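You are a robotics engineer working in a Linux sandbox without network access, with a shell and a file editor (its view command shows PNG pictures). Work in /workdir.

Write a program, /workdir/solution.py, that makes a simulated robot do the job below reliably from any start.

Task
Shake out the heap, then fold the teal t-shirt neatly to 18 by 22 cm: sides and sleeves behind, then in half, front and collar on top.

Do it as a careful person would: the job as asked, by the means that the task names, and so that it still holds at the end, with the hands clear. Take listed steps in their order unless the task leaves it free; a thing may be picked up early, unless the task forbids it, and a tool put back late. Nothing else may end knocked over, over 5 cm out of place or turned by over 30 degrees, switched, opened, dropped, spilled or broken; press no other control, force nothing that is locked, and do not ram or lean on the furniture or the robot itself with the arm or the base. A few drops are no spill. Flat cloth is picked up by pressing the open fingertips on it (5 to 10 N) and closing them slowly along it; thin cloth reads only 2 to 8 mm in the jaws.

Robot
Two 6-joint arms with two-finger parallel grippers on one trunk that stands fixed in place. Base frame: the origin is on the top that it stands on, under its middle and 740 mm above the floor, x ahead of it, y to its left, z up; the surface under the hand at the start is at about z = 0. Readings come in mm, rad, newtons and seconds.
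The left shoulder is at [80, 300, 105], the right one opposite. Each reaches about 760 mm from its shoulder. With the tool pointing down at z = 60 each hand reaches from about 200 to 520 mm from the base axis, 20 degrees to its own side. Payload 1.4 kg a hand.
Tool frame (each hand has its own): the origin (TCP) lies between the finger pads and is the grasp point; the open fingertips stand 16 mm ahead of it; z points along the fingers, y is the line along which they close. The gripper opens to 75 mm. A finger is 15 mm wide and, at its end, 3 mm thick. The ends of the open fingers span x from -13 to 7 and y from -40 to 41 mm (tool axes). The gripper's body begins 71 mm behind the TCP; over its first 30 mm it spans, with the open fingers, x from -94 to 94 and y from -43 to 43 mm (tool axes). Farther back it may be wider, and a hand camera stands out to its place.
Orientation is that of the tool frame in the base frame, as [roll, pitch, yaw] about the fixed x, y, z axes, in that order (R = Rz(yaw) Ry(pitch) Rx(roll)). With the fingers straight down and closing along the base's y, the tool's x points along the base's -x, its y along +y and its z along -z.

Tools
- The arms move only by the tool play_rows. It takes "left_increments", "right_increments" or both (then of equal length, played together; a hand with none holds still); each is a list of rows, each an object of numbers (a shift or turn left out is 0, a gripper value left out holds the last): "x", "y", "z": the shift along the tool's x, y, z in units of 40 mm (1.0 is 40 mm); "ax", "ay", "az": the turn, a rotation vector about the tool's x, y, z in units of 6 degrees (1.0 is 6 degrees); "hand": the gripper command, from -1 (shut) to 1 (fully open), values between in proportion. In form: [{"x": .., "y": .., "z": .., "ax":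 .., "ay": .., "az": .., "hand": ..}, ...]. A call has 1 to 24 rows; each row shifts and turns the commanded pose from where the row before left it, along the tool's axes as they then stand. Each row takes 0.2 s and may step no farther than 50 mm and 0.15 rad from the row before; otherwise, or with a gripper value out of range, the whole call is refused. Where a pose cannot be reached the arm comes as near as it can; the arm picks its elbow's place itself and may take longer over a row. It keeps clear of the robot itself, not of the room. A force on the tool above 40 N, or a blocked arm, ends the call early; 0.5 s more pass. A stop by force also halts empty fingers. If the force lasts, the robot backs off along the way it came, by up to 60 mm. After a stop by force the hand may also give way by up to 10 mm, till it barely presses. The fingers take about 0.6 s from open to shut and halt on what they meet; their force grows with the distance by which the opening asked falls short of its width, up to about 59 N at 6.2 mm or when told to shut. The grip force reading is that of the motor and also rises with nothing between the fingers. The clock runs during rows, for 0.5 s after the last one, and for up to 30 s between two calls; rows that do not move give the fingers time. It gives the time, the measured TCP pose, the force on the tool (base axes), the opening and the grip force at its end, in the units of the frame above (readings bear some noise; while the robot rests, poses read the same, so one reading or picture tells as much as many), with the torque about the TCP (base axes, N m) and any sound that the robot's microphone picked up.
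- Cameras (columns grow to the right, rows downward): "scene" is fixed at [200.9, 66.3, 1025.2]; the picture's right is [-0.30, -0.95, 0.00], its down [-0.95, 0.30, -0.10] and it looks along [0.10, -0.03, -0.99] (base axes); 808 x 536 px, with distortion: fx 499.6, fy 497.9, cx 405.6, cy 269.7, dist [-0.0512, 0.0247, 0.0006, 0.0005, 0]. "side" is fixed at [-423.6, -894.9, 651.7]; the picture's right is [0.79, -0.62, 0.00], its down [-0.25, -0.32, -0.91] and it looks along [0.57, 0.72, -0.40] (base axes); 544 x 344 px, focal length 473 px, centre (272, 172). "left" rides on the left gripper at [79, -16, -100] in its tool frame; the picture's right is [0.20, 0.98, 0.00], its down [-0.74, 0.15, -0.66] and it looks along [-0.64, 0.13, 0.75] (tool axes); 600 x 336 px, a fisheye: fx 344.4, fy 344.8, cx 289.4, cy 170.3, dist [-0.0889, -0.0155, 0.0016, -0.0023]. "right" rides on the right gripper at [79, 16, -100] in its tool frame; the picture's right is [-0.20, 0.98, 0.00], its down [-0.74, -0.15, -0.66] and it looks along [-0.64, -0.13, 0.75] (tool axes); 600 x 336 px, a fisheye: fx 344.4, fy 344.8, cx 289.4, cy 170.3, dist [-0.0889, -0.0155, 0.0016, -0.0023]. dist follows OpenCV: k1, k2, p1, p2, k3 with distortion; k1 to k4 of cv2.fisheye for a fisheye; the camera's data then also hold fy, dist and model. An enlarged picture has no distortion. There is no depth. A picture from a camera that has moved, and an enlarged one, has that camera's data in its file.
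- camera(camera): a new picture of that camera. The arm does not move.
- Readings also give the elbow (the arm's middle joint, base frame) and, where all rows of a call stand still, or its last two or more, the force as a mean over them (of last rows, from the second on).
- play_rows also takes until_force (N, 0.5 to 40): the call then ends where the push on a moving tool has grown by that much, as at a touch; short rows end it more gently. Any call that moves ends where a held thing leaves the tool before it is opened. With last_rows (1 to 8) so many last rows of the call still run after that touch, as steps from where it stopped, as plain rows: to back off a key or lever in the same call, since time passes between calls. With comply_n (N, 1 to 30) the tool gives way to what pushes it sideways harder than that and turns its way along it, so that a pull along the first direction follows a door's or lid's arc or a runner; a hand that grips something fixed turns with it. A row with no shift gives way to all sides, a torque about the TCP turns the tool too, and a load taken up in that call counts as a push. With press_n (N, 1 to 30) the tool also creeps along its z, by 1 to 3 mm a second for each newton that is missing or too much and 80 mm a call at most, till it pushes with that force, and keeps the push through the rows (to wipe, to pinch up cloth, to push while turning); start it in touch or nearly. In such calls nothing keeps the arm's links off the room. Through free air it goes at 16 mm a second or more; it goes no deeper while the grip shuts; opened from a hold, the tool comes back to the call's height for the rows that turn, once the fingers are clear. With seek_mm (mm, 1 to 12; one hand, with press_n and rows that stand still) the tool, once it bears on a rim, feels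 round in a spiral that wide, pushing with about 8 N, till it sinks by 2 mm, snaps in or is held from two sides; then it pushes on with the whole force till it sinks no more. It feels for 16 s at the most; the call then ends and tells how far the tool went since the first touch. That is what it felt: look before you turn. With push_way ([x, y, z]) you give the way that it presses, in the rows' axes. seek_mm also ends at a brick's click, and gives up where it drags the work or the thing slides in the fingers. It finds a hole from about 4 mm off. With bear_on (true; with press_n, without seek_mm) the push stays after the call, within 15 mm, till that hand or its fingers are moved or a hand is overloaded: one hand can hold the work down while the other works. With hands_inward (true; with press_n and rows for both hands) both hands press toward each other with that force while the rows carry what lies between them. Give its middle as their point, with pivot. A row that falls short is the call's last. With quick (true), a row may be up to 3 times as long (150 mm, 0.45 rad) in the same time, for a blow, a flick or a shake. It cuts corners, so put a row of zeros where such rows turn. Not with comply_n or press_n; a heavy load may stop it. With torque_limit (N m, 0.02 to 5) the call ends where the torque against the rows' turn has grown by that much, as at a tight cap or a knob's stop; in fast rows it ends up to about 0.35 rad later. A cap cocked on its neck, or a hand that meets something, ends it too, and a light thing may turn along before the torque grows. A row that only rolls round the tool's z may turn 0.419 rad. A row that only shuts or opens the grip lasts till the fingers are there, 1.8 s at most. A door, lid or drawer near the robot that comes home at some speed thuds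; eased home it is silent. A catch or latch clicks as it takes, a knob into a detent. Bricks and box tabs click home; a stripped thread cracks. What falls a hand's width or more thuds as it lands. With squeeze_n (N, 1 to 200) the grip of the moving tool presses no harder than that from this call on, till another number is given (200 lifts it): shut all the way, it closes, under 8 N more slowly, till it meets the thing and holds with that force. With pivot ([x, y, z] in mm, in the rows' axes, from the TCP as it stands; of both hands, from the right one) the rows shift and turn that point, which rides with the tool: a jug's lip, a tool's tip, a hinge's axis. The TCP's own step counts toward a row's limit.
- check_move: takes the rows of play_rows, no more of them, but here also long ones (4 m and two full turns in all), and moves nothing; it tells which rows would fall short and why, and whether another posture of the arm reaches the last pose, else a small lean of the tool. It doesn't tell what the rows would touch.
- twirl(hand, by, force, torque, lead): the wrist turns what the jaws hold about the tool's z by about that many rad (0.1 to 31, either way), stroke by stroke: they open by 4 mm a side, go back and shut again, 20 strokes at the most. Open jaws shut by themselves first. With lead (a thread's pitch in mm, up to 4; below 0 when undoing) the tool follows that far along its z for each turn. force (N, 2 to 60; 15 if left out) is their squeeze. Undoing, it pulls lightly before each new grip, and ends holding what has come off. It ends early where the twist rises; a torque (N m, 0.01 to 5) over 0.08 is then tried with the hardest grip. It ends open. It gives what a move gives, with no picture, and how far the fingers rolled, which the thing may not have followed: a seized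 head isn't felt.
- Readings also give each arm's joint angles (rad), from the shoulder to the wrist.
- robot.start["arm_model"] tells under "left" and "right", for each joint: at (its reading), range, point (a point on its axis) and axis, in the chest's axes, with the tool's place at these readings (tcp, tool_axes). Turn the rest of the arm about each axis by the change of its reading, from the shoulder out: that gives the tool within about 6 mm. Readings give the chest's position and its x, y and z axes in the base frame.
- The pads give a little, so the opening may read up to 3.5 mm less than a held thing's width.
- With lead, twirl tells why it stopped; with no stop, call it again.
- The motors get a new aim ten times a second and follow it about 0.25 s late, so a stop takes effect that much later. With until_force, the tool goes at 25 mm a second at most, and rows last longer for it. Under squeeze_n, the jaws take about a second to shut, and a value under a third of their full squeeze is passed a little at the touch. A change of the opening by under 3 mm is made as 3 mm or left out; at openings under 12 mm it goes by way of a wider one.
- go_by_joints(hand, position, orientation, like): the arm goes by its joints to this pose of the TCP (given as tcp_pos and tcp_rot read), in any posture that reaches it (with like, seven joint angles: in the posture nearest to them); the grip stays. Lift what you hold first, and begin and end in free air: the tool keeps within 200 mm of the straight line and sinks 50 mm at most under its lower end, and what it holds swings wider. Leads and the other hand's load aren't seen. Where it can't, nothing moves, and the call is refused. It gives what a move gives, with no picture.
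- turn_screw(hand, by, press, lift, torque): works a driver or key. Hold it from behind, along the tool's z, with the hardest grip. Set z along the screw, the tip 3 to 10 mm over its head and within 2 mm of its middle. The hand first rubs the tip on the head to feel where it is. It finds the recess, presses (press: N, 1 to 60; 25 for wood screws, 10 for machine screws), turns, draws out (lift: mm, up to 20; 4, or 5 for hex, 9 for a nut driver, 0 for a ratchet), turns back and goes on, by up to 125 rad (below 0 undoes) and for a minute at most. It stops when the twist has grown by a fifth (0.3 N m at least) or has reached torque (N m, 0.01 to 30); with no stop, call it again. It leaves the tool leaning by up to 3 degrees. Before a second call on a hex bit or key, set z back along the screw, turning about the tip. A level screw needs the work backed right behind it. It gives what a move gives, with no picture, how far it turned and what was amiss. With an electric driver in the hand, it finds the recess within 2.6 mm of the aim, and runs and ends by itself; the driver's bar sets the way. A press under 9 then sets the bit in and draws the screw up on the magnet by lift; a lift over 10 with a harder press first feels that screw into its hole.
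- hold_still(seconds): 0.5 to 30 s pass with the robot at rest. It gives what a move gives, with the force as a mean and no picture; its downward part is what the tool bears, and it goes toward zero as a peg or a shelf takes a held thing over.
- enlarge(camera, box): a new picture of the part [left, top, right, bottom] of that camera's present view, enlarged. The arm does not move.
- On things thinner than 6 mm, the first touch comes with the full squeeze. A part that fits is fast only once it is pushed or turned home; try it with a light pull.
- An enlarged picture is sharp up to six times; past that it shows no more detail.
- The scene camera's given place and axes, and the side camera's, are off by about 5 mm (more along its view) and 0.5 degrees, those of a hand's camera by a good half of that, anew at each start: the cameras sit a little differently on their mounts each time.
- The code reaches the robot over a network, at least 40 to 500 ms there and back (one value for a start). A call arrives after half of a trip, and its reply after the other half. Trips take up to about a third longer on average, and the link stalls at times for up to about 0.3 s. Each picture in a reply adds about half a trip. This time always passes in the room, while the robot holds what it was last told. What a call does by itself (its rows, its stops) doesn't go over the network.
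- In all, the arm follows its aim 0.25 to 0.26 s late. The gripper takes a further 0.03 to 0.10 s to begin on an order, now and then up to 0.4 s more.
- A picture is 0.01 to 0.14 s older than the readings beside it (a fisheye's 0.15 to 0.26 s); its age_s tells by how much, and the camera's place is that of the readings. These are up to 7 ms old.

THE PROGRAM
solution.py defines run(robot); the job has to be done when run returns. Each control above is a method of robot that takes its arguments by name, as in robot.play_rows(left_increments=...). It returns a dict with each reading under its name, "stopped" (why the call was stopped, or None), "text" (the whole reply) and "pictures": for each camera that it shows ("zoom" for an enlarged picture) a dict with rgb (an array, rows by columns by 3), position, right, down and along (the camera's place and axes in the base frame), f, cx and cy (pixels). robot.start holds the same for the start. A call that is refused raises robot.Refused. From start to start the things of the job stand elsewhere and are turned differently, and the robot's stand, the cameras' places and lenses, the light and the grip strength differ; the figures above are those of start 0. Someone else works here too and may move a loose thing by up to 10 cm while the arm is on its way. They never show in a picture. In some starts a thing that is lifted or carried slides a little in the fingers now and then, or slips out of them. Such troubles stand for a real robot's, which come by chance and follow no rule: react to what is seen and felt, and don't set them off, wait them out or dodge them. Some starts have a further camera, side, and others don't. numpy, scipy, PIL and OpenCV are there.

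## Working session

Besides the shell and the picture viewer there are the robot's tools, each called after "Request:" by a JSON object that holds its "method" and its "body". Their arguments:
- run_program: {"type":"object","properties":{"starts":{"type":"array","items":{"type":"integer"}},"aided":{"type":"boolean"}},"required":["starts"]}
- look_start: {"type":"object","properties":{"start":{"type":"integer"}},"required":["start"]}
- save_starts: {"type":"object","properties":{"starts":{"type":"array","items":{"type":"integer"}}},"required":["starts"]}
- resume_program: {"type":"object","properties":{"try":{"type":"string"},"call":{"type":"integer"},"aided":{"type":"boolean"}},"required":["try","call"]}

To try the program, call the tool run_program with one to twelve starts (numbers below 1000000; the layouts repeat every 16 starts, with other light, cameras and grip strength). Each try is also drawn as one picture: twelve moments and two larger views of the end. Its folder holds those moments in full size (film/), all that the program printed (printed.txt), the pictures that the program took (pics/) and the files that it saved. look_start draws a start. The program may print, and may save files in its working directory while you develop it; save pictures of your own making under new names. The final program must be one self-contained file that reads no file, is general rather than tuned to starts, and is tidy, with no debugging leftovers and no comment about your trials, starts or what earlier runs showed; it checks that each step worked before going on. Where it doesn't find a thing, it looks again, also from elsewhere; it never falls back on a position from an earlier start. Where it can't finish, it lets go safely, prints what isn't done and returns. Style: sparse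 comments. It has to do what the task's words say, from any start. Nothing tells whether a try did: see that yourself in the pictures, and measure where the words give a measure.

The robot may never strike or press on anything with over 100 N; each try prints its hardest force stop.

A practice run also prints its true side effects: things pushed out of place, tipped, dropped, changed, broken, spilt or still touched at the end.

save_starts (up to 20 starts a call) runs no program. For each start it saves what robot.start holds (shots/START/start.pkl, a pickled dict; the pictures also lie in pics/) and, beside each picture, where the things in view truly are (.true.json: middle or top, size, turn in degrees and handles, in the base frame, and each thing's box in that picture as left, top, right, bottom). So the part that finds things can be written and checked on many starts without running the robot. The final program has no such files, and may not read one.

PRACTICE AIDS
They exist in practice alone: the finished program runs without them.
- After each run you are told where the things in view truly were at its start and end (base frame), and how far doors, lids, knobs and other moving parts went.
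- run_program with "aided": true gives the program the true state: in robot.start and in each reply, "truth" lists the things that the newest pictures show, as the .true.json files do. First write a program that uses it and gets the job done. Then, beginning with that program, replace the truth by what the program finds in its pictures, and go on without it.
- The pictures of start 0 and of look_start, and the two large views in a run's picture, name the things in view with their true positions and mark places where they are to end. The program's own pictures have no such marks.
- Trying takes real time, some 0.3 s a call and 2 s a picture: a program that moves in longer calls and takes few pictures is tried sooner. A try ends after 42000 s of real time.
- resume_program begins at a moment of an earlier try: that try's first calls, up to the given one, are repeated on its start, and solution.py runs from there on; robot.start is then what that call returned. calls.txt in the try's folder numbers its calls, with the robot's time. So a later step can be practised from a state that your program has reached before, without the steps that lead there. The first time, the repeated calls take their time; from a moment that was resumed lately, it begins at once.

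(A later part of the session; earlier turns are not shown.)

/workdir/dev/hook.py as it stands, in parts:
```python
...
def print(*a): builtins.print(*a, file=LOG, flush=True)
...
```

View /workdir/tmp.png

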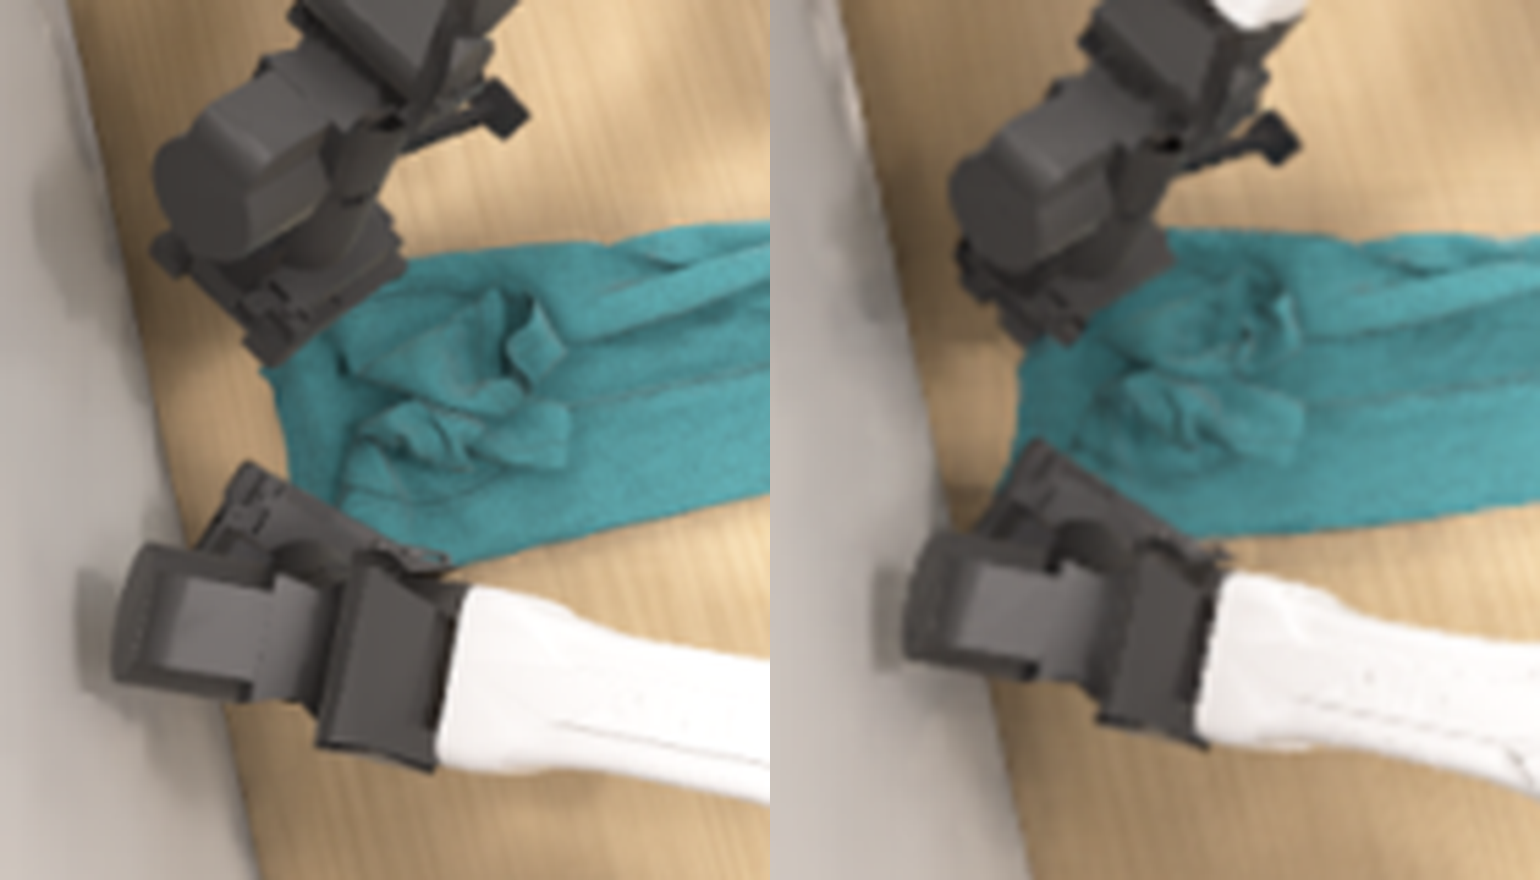

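View /workdir/tmp2.png

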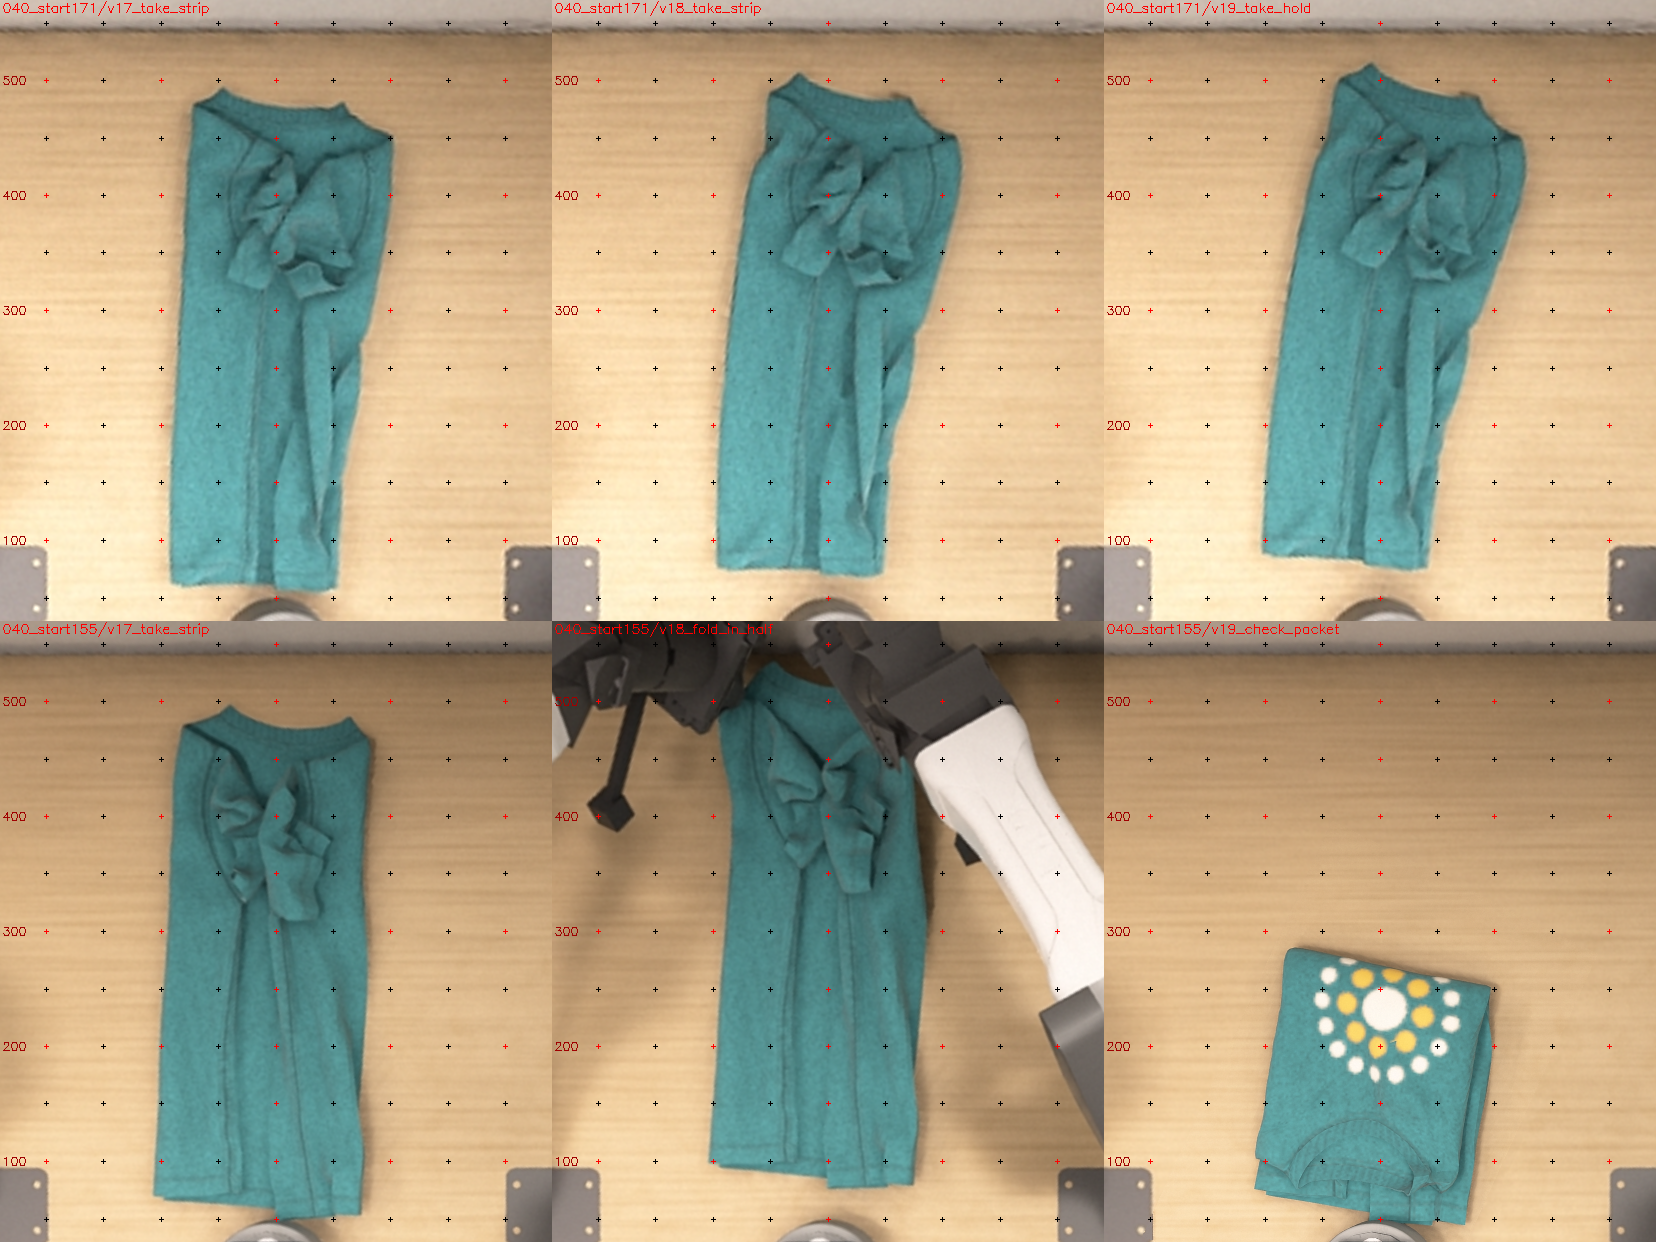

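```bash
cd /workdir; cat > dev/retries.py <<'EOF'
import re,glob,sys,numpy as np
pat=re.compile(r'([lr]) \[ *(-?\d+) +(-?\d+) +(-?\d+)\] e\[ *(-?\d+) +(-?\d+) +(-?\d+)\] F\[ *(-?\d+) +(-?\d+) +(-?\d+)\] o([\d.]+) f(-?\d+) t(-?\d+)')
n=[0,0]
for f in sorted(glob.glob('runs/03[5-9]_*/log.txt')+glob.glob('runs/04*/log.txt')):
    groups=[];cur=None;tag=''
    for l in open(f):
        m=re.match(r'#\d+ +v\d+_(\w+)',l)
        if m: tag=m.group(1)
        m=re.match(r' +pinch (\w+) .* closing (-?\d+)',l)
        if m:
            if cur is None or cur['rows']: cur={'tag':tag,'cl':{},'rows':[]}; groups.append(cur)
            cur['cl'][m.group(1)[0]]=np.radians(int(m.group(2)))
        elif ' grasp ' in l and cur is not None and l.startswith('#'): cur['rows'].append({q[0]:[float(v) for v in q[1:]] for q in pat.findall(l)})
    for g in groups:
        for s,c in g['cl'].items():
            rows=g['rows'][1:]; att=[]
            for a,b in zip(rows[0::2],rows[1::2]):
                if s in a and s in b and a[s][9]>20:
                    a,b=a[s],b[s]; att.append(f"z{a[2]:.0f} t{a[11]:.0f} s{(np.array(b[:2])-a[:2])@[np.cos(c),np.sin(c)]:+.0f} F{b[8]:.0f} o{b[9]}")
            n[0]+=1
            if len(att)>1: n[1]+=1; print(f[5:-8],g['tag'],s,' | '.join(att))
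print(n)
EOF
python3 dev/retries.py; python3 dev/top.py tmp2.png 4 runs/040_start226/v1[6-9]*.pkl runs/040_start242/v1[5-8]*.pkl runs/040_start274/v1[4-7]*.pkl
```

```text
037_start114 take_strip l z9 t-0 s-2 F6 o0.0 | z9 t-5 s+0 F8 o1.9
037_start114 take_strip r z15 t0 s+5 F11 o0.0 | z17 t5 s-4 F12 o1.6
039_start139 take_hold l z4 t-0 s+6 F5 o0.0 | z4 t5 s-6 F6 o2.9
039_start139 regrip l z2 t-0 s-2 F4 o0.0 | z2 t-4 s-1 F3 o2.6
039_start139 fold_side l z6 t2 s+6 F6 o0.0 | z8 t6 s-1 F8 o2.0
039_start139 take_strip l z19 t1 s-5 F8 o0.0 | z18 t-3 s+7 F8 o0.0 | z17 t-1 s+6 F9 o0.0
039_start139 take_hold l z3 t-0 s-5 F9 o0.0 | z3 t-5 s-4 F7 o2.6
039_start140 take_strip r z15 t-1 s+2 F4 o0.7 | z14 t3 s+3 F4 o2.6
039_start142 fold_side r z14 t-1 s-3 F6 o0.0 | z14 t-1 s-3 F5 o3.0
039_start143 take_strip r z8 t-1 s+1 F1 o0.0 | z9 t4 s+0 F5 o2.2
039_start194 regrip r z1 t0 s+1 F7 o0.6 | z1 t5 s+2 F6 o2.1
039_start194 fold_side r z8 t-0 s+1 F1 o0.0 | z7 t1 s+3 F5 o2.6
039_start210 regrip r z2 t0 s+4 F10 o0.7 | z1 t5 s+3 F5 o1.8
039_start210 fold_side r z6 t-2 s+1 F7 o0.0 | z7 t3 s+1 F8 o2.0
040_start171 fold_side l z6 t3 s-2 F5 o0.0 | z6 t-1 s-3 F6 o2.9
040_start171 take_strip l z22 t0 s-4 F7 o0.0 | z19 t-7 s+15 F8 o0.0 | z19 t-1 s+11 F8 o0.0
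040_start171 take_strip l z23 t2 s-6 F7 o0.0 | z21 t-3 s+12 F9 o0.0 | z19 t-1 s+9 F8 o0.0
040_start226 fold_side r z7 t-3 s-1 F3 o0.0 | z8 t-2 s+0 F2 o0.0 | z7 t-4 s-1 F2 o0.0
040_start226 fold_side r z6 t-2 s-10 F7 o0.0 | z8 t-6 s+3 F9 o1.5
040_start226 take_strip r z20 t-0 s+6 F11 o0.0 | z19 t5 s+2 F8 o2.3
040_start242 take_tail r z2 t0 s+3 F6 o0.7 | z4 t4 s-2 F8 o2.9
040_start242 regrip r z2 t0 s+3 F9 o0.0 | z2 t5 s+1 F5 o2.5
040_start242 fold_side r z7 t-2 s+4 F4 o0.4 | z7 t3 s+5 F8 o5.4
040_start242 take_strip r z21 t0 s+5 F11 o0.0 | z19 t5 s+1 F10 o1.8
040_start258 regrip r z2 t0 s+1 F8 o1.1 | z1 t5 s+2 F7 o2.2
040_start258 fold_side r z9 t-3 s+1 F2 o0.0 | z8 t1 s+2 F5 o2.9
040_start274 regrip r z2 t0 s+3 F7 o0.0 | z2 t5 s+2 F7 o1.9
040_start274 fold_side r z6 t-2 s-7 F6 o0.0 | z9 t-6 s+3 F8 o1.5
040_start274 take_strip r z20 t-0 s+6 F12 o0.0 | z19 t5 s+3 F13 o3.7
[277, 29]
```

View /workdir/tmp2.png

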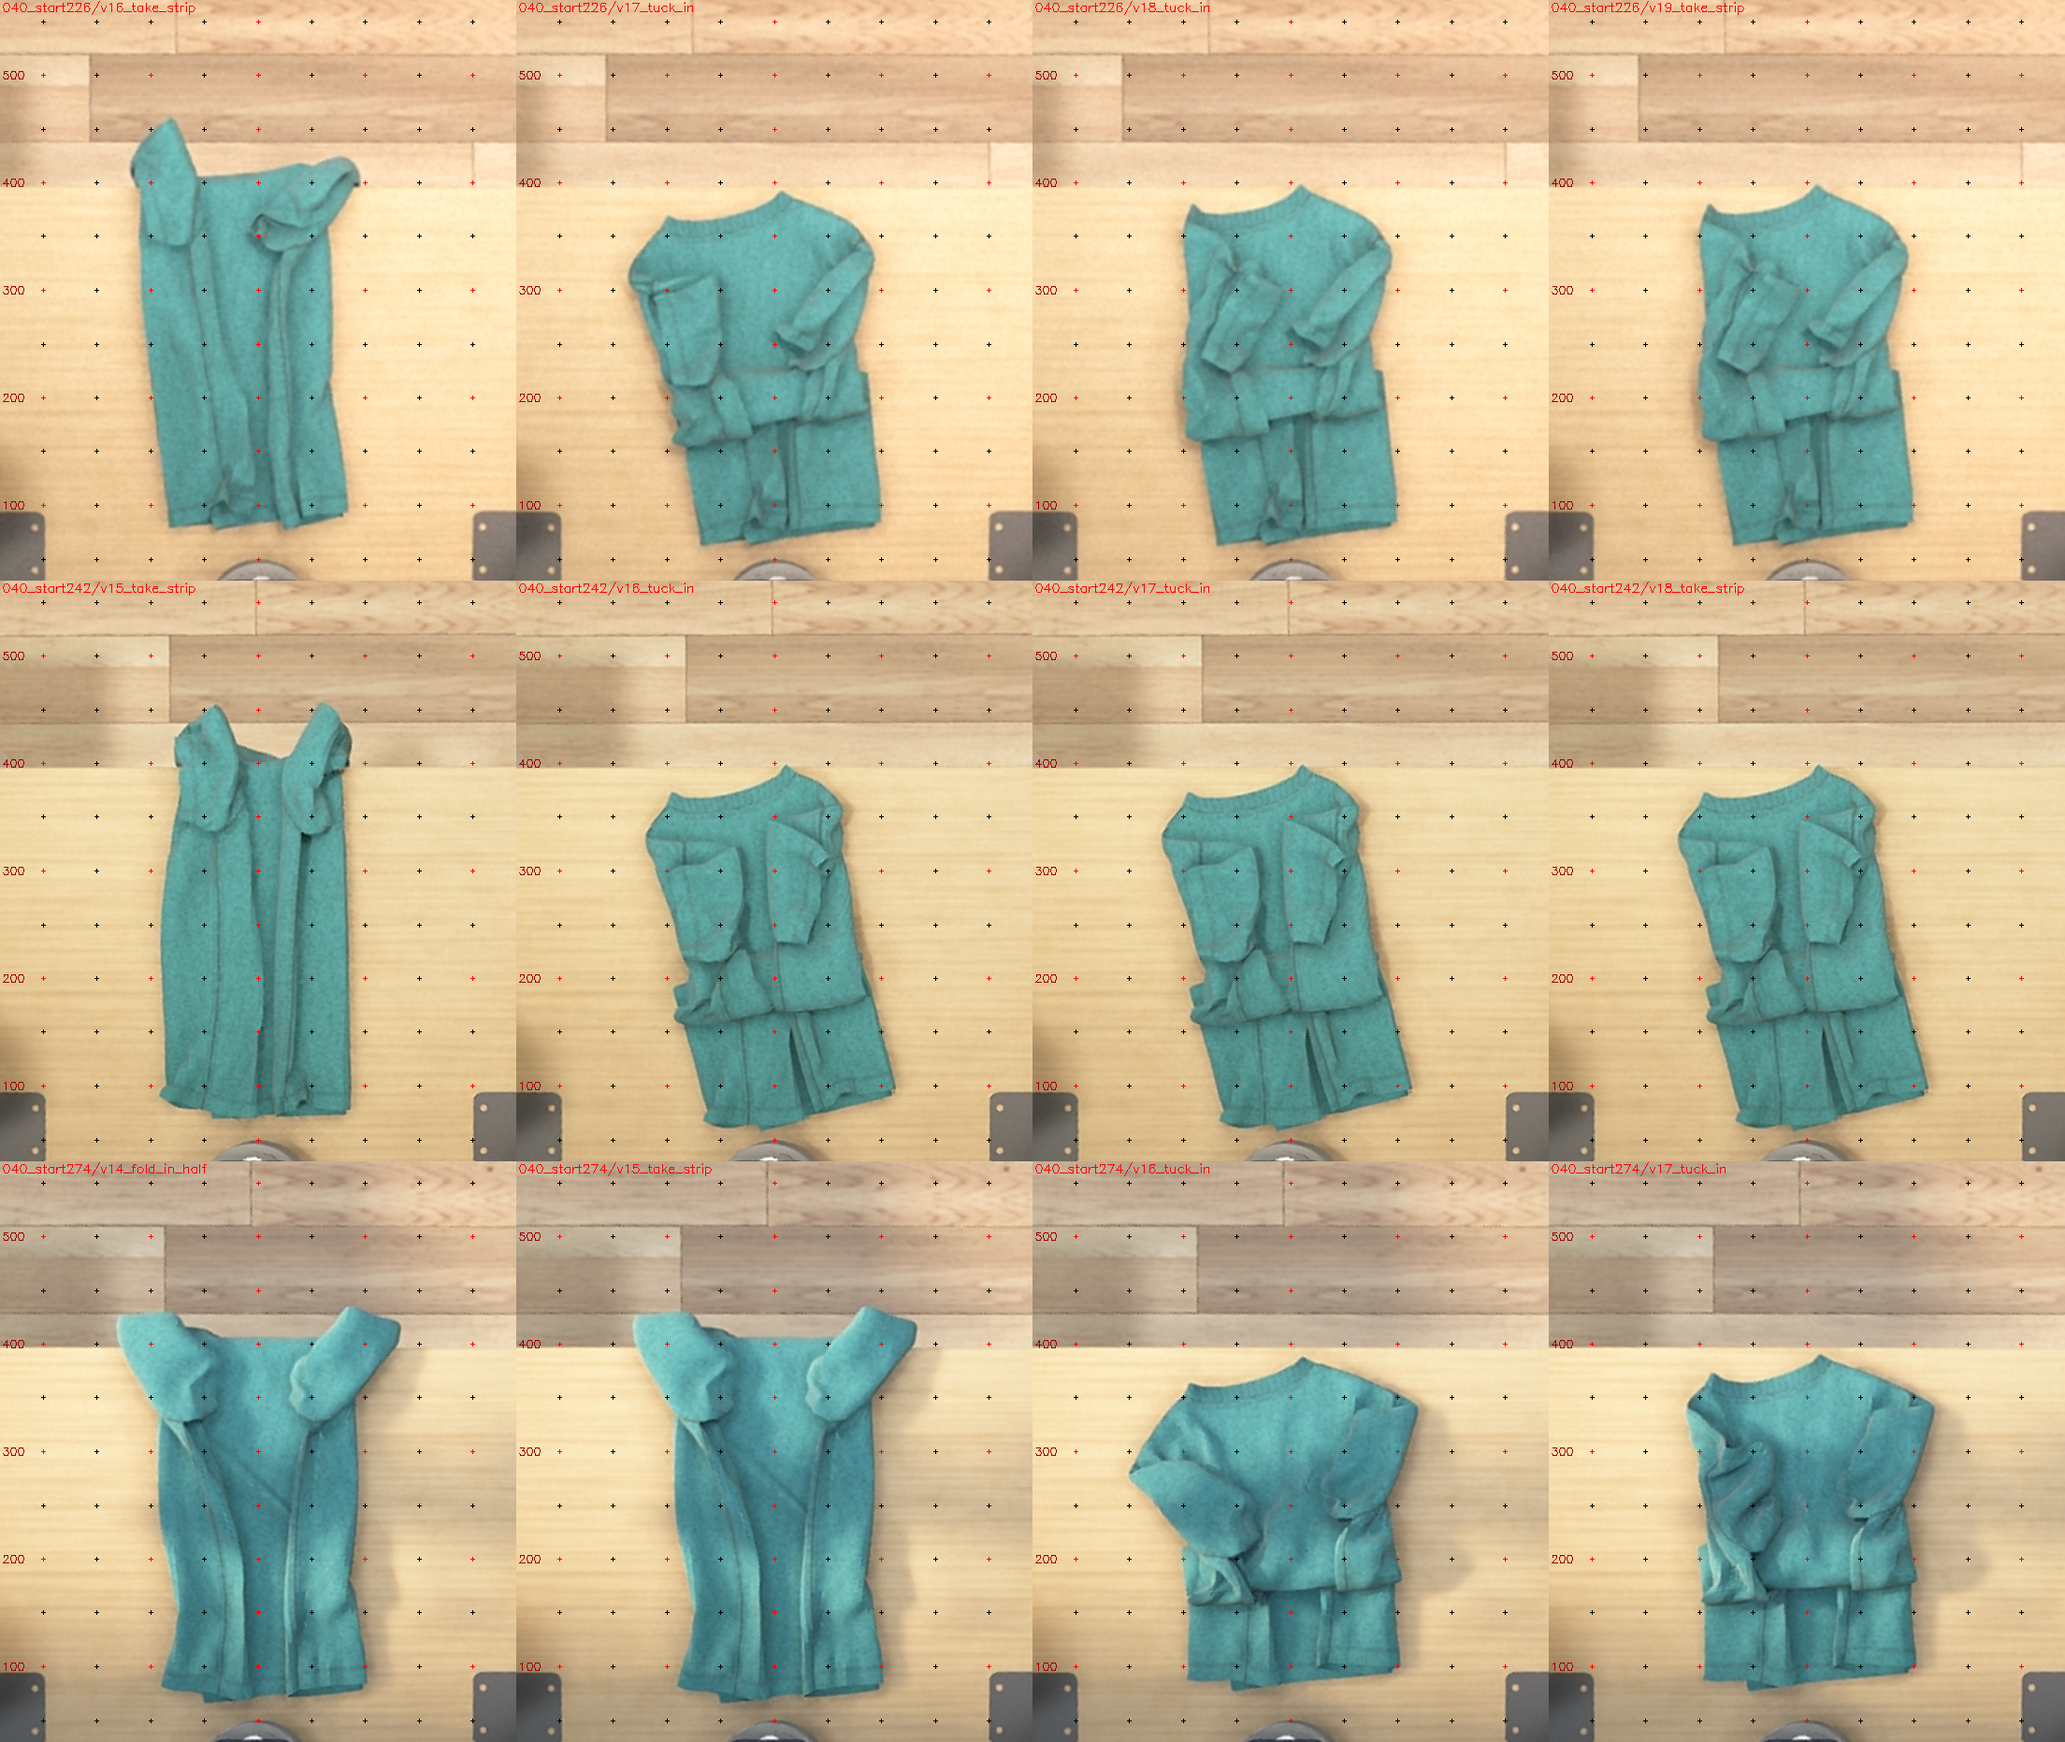

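```bash
cd /workdir; for d in runs/039_* runs/040_start155; do grep -B0 -E "v[0-9]+_(take_strip|fold_in_half|check_packet)|^folded" $d/log.txt | tail -4 | sed -E 's/area [0-9]+ print [0-9]+ open [0-9.]+//' | sed "s/^/$(basename $d) /" | cut -c1-150; done | grep -v "take_hold" | head -60; grep -rh "touch" runs/*/printed.txt | sort | uniq -c | head; grep -E "tuck|frame|side (left|right)|refused" runs/040_start226/log.txt | tail -24 | cut -c1-200
```

```text
039_start138 #78    v16_fold_in_half  top 89.0 [[115, -25, 15], [106, 8, 20], [428, 20, 31], [434, -65, 51], [516, 6, 67]]
039_start138 --
039_start138 #88    v17_check_packet  top 43.0 [[81, -10, 13], [79, 21, 20], [233, 11, 9], [203, -84, 10], [96, 0, 22]]
039_start138 folded 175.46621704101562 211.60537719726562 0.9506163468723422 6942 78.26237921249263
039_start139 --
039_start139 #106    v20_take_strip  top 53.0 [[66, -41, 15], [63, 34, 16], [399, 18, 19], [336, -43, 28], [478, -11, 2]]
039_start139 --
039_start139 #118    v21_take_strip  top 52.0 [[78, -39, 15], [74, 34, 17], [410, 8, 20], [344, -53, 25], [487, -28, 2]]
039_start140 #79    v16_fold_in_half  top 99.0 [[135, -50, 12], [204, 78, 8], [449, 34, 29], [441, -74, 66], [532, 15, 63]]
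039_start140 --
039_start140 #87    v17_check_packet  top 48.0 [[99, -46, 14], [164, 79, 11], [224, 17, 25], [218, -94, 10], [141, -9, 31]]
039_start140 folded 195.0 210.0 0.9200976800976801 5985 100.0
039_start142 #79    v16_fold_in_half  top 106.0 [[120, -1, 27], [128, 29, 14], [433, -14, 44], [409, -31, 41], [523, -3, 63]]
039_start142 --
039_start142 #87    v17_check_packet  top 43.0 [[92, 23, 21], [99, 33, 12], [175, 3, 14], [199, -38, 19], [91, 51, 13]]
039_start142 folded 169.99993896484375 214.0965118408203 0.971250065402316 6283 77.52418977325722
039_start143 #79    v16_fold_in_half  top 100.0 [[135, -58, 22], [134, -8, 19], [443, 66, 46], [443, -57, 58], [524, 35, 69]]
039_start143 --
039_start143 #89    v17_check_packet  top 40.0 [[111, -63, 11], [110, -7, 15], [247, 35, 8], [252, -89, 9], [112, -14, 18]]
039_start143 folded 185.3670654296875 215.02146911621094 0.967913543486758 6325 104.38869670610895
039_start144 #78    v16_fold_in_half  top 87.0 [[99, -11, 27], [106, 9, 18], [413, 20, 34], [421, -56, 50], [506, -2, 65]]
039_start144 --
039_start144 #88    v17_check_packet  top 44.0 [[79, -3, 26], [88, 15, 17], [236, 8, 9], [208, -64, 17], [108, 16, 21]]
039_start144 folded 168.86785888671875 216.6302947998047 0.9597917469577428 5628 73.68174807915459
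039_start147 #77    v16_fold_in_half  top 87.0 [[105, -34, 17], [118, -1, 19], [451, 11, 39], [423, -24, 37], [511, 6, 57]]
039_start147 --
039_start147 #85    v17_check_packet  top 48.0 [[92, -36, 15], [106, -4, 16], [194, 3, 13], [205, -67, 24], [99, -19, 17]]
039_start147 folded 167.49114990234375 206.30636596679688 0.975271217824929 7160 91.0
039_start149 #138    v28_fold_in_half  top 82.0 [[105, -30, 15], [103, 24, 33], [447, 51, 40], [417, -38, 41], [513, 17, 53]]
039_start149 --
039_start149 #146    v29_check_packet  top 44.0 [[78, -20, 14], [80, 27, 19], [241, 27, 8], [211, -54, 9], [105, -5, 19]]
039_start149 folded 180.7664031982422 214.70022583007812 0.9753781725937947 5794 76.0
039_start210 --
039_start210 #78    v15_take_strip  top 57.0 [[77, -64, 19], [76, 45, 16], [399, 107, 13], [362, -57, 42], [423, 11, -83]]
039_start210 --
039_start210 #86    v16_take_strip  top 57.0 [[77, -64, 19], [76, 44, 17], [399, 107, 13], [362, -57, 42], [423, 11, -83]]
040_start155 #74    v18_fold_in_half  top 93.0 [[80, -34, 11], [101, 34, 15], [410, 26, 50], [399, -49, 60], [491, -14, 63]]
040_start155 --
040_start155 #82    v19_check_packet  top 43.0 [[49, -26, 11], [70, 39, 12], [190, 11, 5], [219, -51, 11], [83, 16, 10]]
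040_start155 folded 188.11160278320312 220.36508178710938 0.961131405642126 6246 49.24428900898052
   side left [156. 147. 149. 151. 152. 152. 154. 154. 155. 155. 162. 168. 172. 178.]
   side right [ 150.  150.  150.  151.  152.  154.  155.  156.  158.  201.  214.  227.   95. -115.]
frame [87.38 -5.5 ] [0.99 0.1 ] 428.0
   side left [98. 98. 98. 97. 96. 96. 96. 95. 94. 92. 90. 88. 84. 93. 85.]
frame [85.15  4.16] [1.   0.07] 428.0
   side left [78. 80. 81. 82. 83. 84. 86. 87. 88. 87. 86. 84. 82. 87. 79.]
   side right [ 86.  85.  82.  80.  77.  80.  83.  85.  85.  86.  85. 102. 115. -35. -43.]
frame [85.15  4.06] [1.   0.07] 428.0
   side left [78. 79. 81. 82. 83. 84. 86. 87. 88. 87. 86. 84. 82. 87. 78.]
   side right [ 86.  85.  82.  80.  77.  80.  83.  85.  85.  86.  85. 102. 114. -35. -42.]
#99    v17_tuck_in area 55551 print 0 open 0.39 top 47.0 [[80, -22, 14], [87, 27, 27], [295, 102, 16], [257, -23, 27], [370, 46, 7]]
frame [ 73.14 -16.52] [0.99 0.16] 314.2643241733461
   side left [ 83.  84.  85.  86.  87.  86.  94.  95. 101. 103. 108.  91.]
   side right [ 85.  86.  87.  88.  89.  84.  83.  96. 104. 114. 107.  88.]
   tuck left True 258 [[92.0, 18.0], [20.0, 26.0]]
#105 [201.0|4015] tuck_in l [288 409 165] e[-2 -1  0] F[-2  0 -3] o74.5 f0 t1
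#106    v18_tuck_in area 53436 print 1 open 0.38 top 47.0 [[80, -22, 15], [87, 27, 27], [308, 36, 32], [261, -23, 27], [376, 42, 2]]
frame [72.21 -5.69] [1.   0.06] 428.0
   side left [75. 79. 81. 94. 93. 96. 92. 88. 84. 84. 86. 85. -3.]
   side right [92. 92. 90. 90. 87. 87. 78. 84. 92. 98. 99. 87. 46.]
   tuck right False 37 [[75.0, 18.0], [4.0, 26.0]]
frame [72.23 -5.82] [1.   0.06] 428.0
   side left [75. 79. 81. 94. 93. 96. 93. 88. 85. 84. 85. 85. -3.]
   side right [ 92.  92.  90.  90.  87.  86.  78.  83.  92.  98. 100.  85.  45.]
```

```bash
cd /workdir; python3 dev/top.py tmp2.png 4 runs/040_start258/v1[0-3]*.pkl runs/040_start160/v1[4589]*.pkl; grep -A14 "v10_fold_side" runs/040_start258/log.txt | cut -c1-250;  grep -A4 "v12_fold_side" runs/040_start258/log.txt | cut -c1-250; cat dev/fake3.py
```

```text
#52    v10_fold_side area 105107 print 22 open 0.73 top 28.0 [[140, -156, 2], [74, 137, 2], [407, 151, -24], [380, -115, 19], [419, -27, -61]]
frame [87.1  -1.96] [ 1.   -0.04] 428.0
   side left [149. 150. 150. 151. 152. 153. 154. 155. 155. 167. 177. 188. 192. 125.]
   side right [149. 148. 149. 151. 152. 153. 153. 153. 158. 162. 164. 166. 167. 146.]
    ? arms apart (11, 'row', 8, 'balls', 9, 6)
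   sidefold 13 False [('left', 272, 166, 44), ('right', 45, 135, 49)]
    pinch left [366.67 164.34] closing 43 fingers [ 0.14 -0.12 -0.98]
    pinch right [137.98 138.37] closing 89 fingers [-0.23 -0.08 -0.97]
    ? arms apart (11, 'row', 8, 'balls', 9, 6)
#54 [100.3|2331] grasp l [367 167  62] e[0 3 2] F[-4  2 -2] o36.1 f0 t1 | r [147 147  60] e[9 9 0] F[-3 -6 -2] o36.1 f0 t3
    ? arms apart (8, 'row', 0, 'balls', 9, 6)
#56 [101.6|2348] grasp l [372 162   5] e[ 6  0 12] F[2 0 9] o36.1 f0 t2 | r [133 143   9] e[ 2  3 16] F[2 4 7] o35.9 f0 t-3
#57 [103.2|2393] grasp l [370 159   4] e[ 4 -3 11] F[0 0 8] o2.0 f52 t1 | r [133 144   6] e[ 2  4 14] F[1 1 2] o0.0 f45 t-3
    ? arms apart (11, 'row', 0, 'balls', 9, 6)
#58 [104.8|2428] grasp l [369 158  10] e[ 3 -4  7] F[ 0 -1  0] o2.0 f52 t1 | r [127 137   8] e[-4  2 15] F[3 4 6] o35.9 f0 t1
#63    v12_fold_side area 73503 print 0 open 0.52 top 56.0 [[138, -161, 2], [91, 56, 25], [395, 43, 28], [385, -110, 19], [421, -15, -59]]
frame [ 81.32 -10.86] [1.   0.01] 428.0
   side left [73. 63. 55. 57. 59. 61. 62. 64. 65. 66. 66. 66. 74. 79.]
setback: the left side is not folded straight
#64 [114.8|2664] let_go l [285 412 163] e[-5  2 -2] F[-2  0 -1] o74.8 f0 t0 | r [ 290 -409  164] e[ 0  1 -1] F[-1  0 -1] o75.0 f0 t-0
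"""kinematic stand-in that feeds given saved pictures in turn: fake3.py START pkl..."""
import sys,os,pickle,runpy,numpy as np
sys.path.insert(0,'/workdir/dev')
from fake import Fake
class F(Fake):
    def camera(s,camera):
        f=sys._getframe(1); names=[]
        while f: names.append(f.f_code.co_name); f=f.f_back
        if 'grasp' not in names: s.i+=1
        d=pickle.load(open(s.files[min(s.i,len(s.files)-1)],'rb'))
        r=s.reply(); r['pictures'][camera]=d['scene']; s.t+=.3; return r
    def reply(s):
        r=Fake.reply(s); tip={k:s.p[k]+s.R[k]@[-3,0,16] for k in s.p}
        for k in s.p: r[k+'_tcp_pos'][2]+=max(0,2-tip[k][2])
        return r
no=int(sys.argv[1]); files=[os.path.abspath(f) for f in sys.argv[2:]]
d=f'/tmp/fake/x_start{no}'; os.makedirs(d,exist_ok=True); os.chdir(d)
r=F(no%16); r.i=-1; r.files=files; r.start['pictures']['scene']=pickle.load(open(files[0],'rb'))['scene']
runpy.run_path('/workdir/solution.py')['run'](r); print(open('log.txt').read())<string>:388: RuntimeWarning: All-NaN slice encountered
<string>:390: RuntimeWarning: All-NaN slice encountered
```

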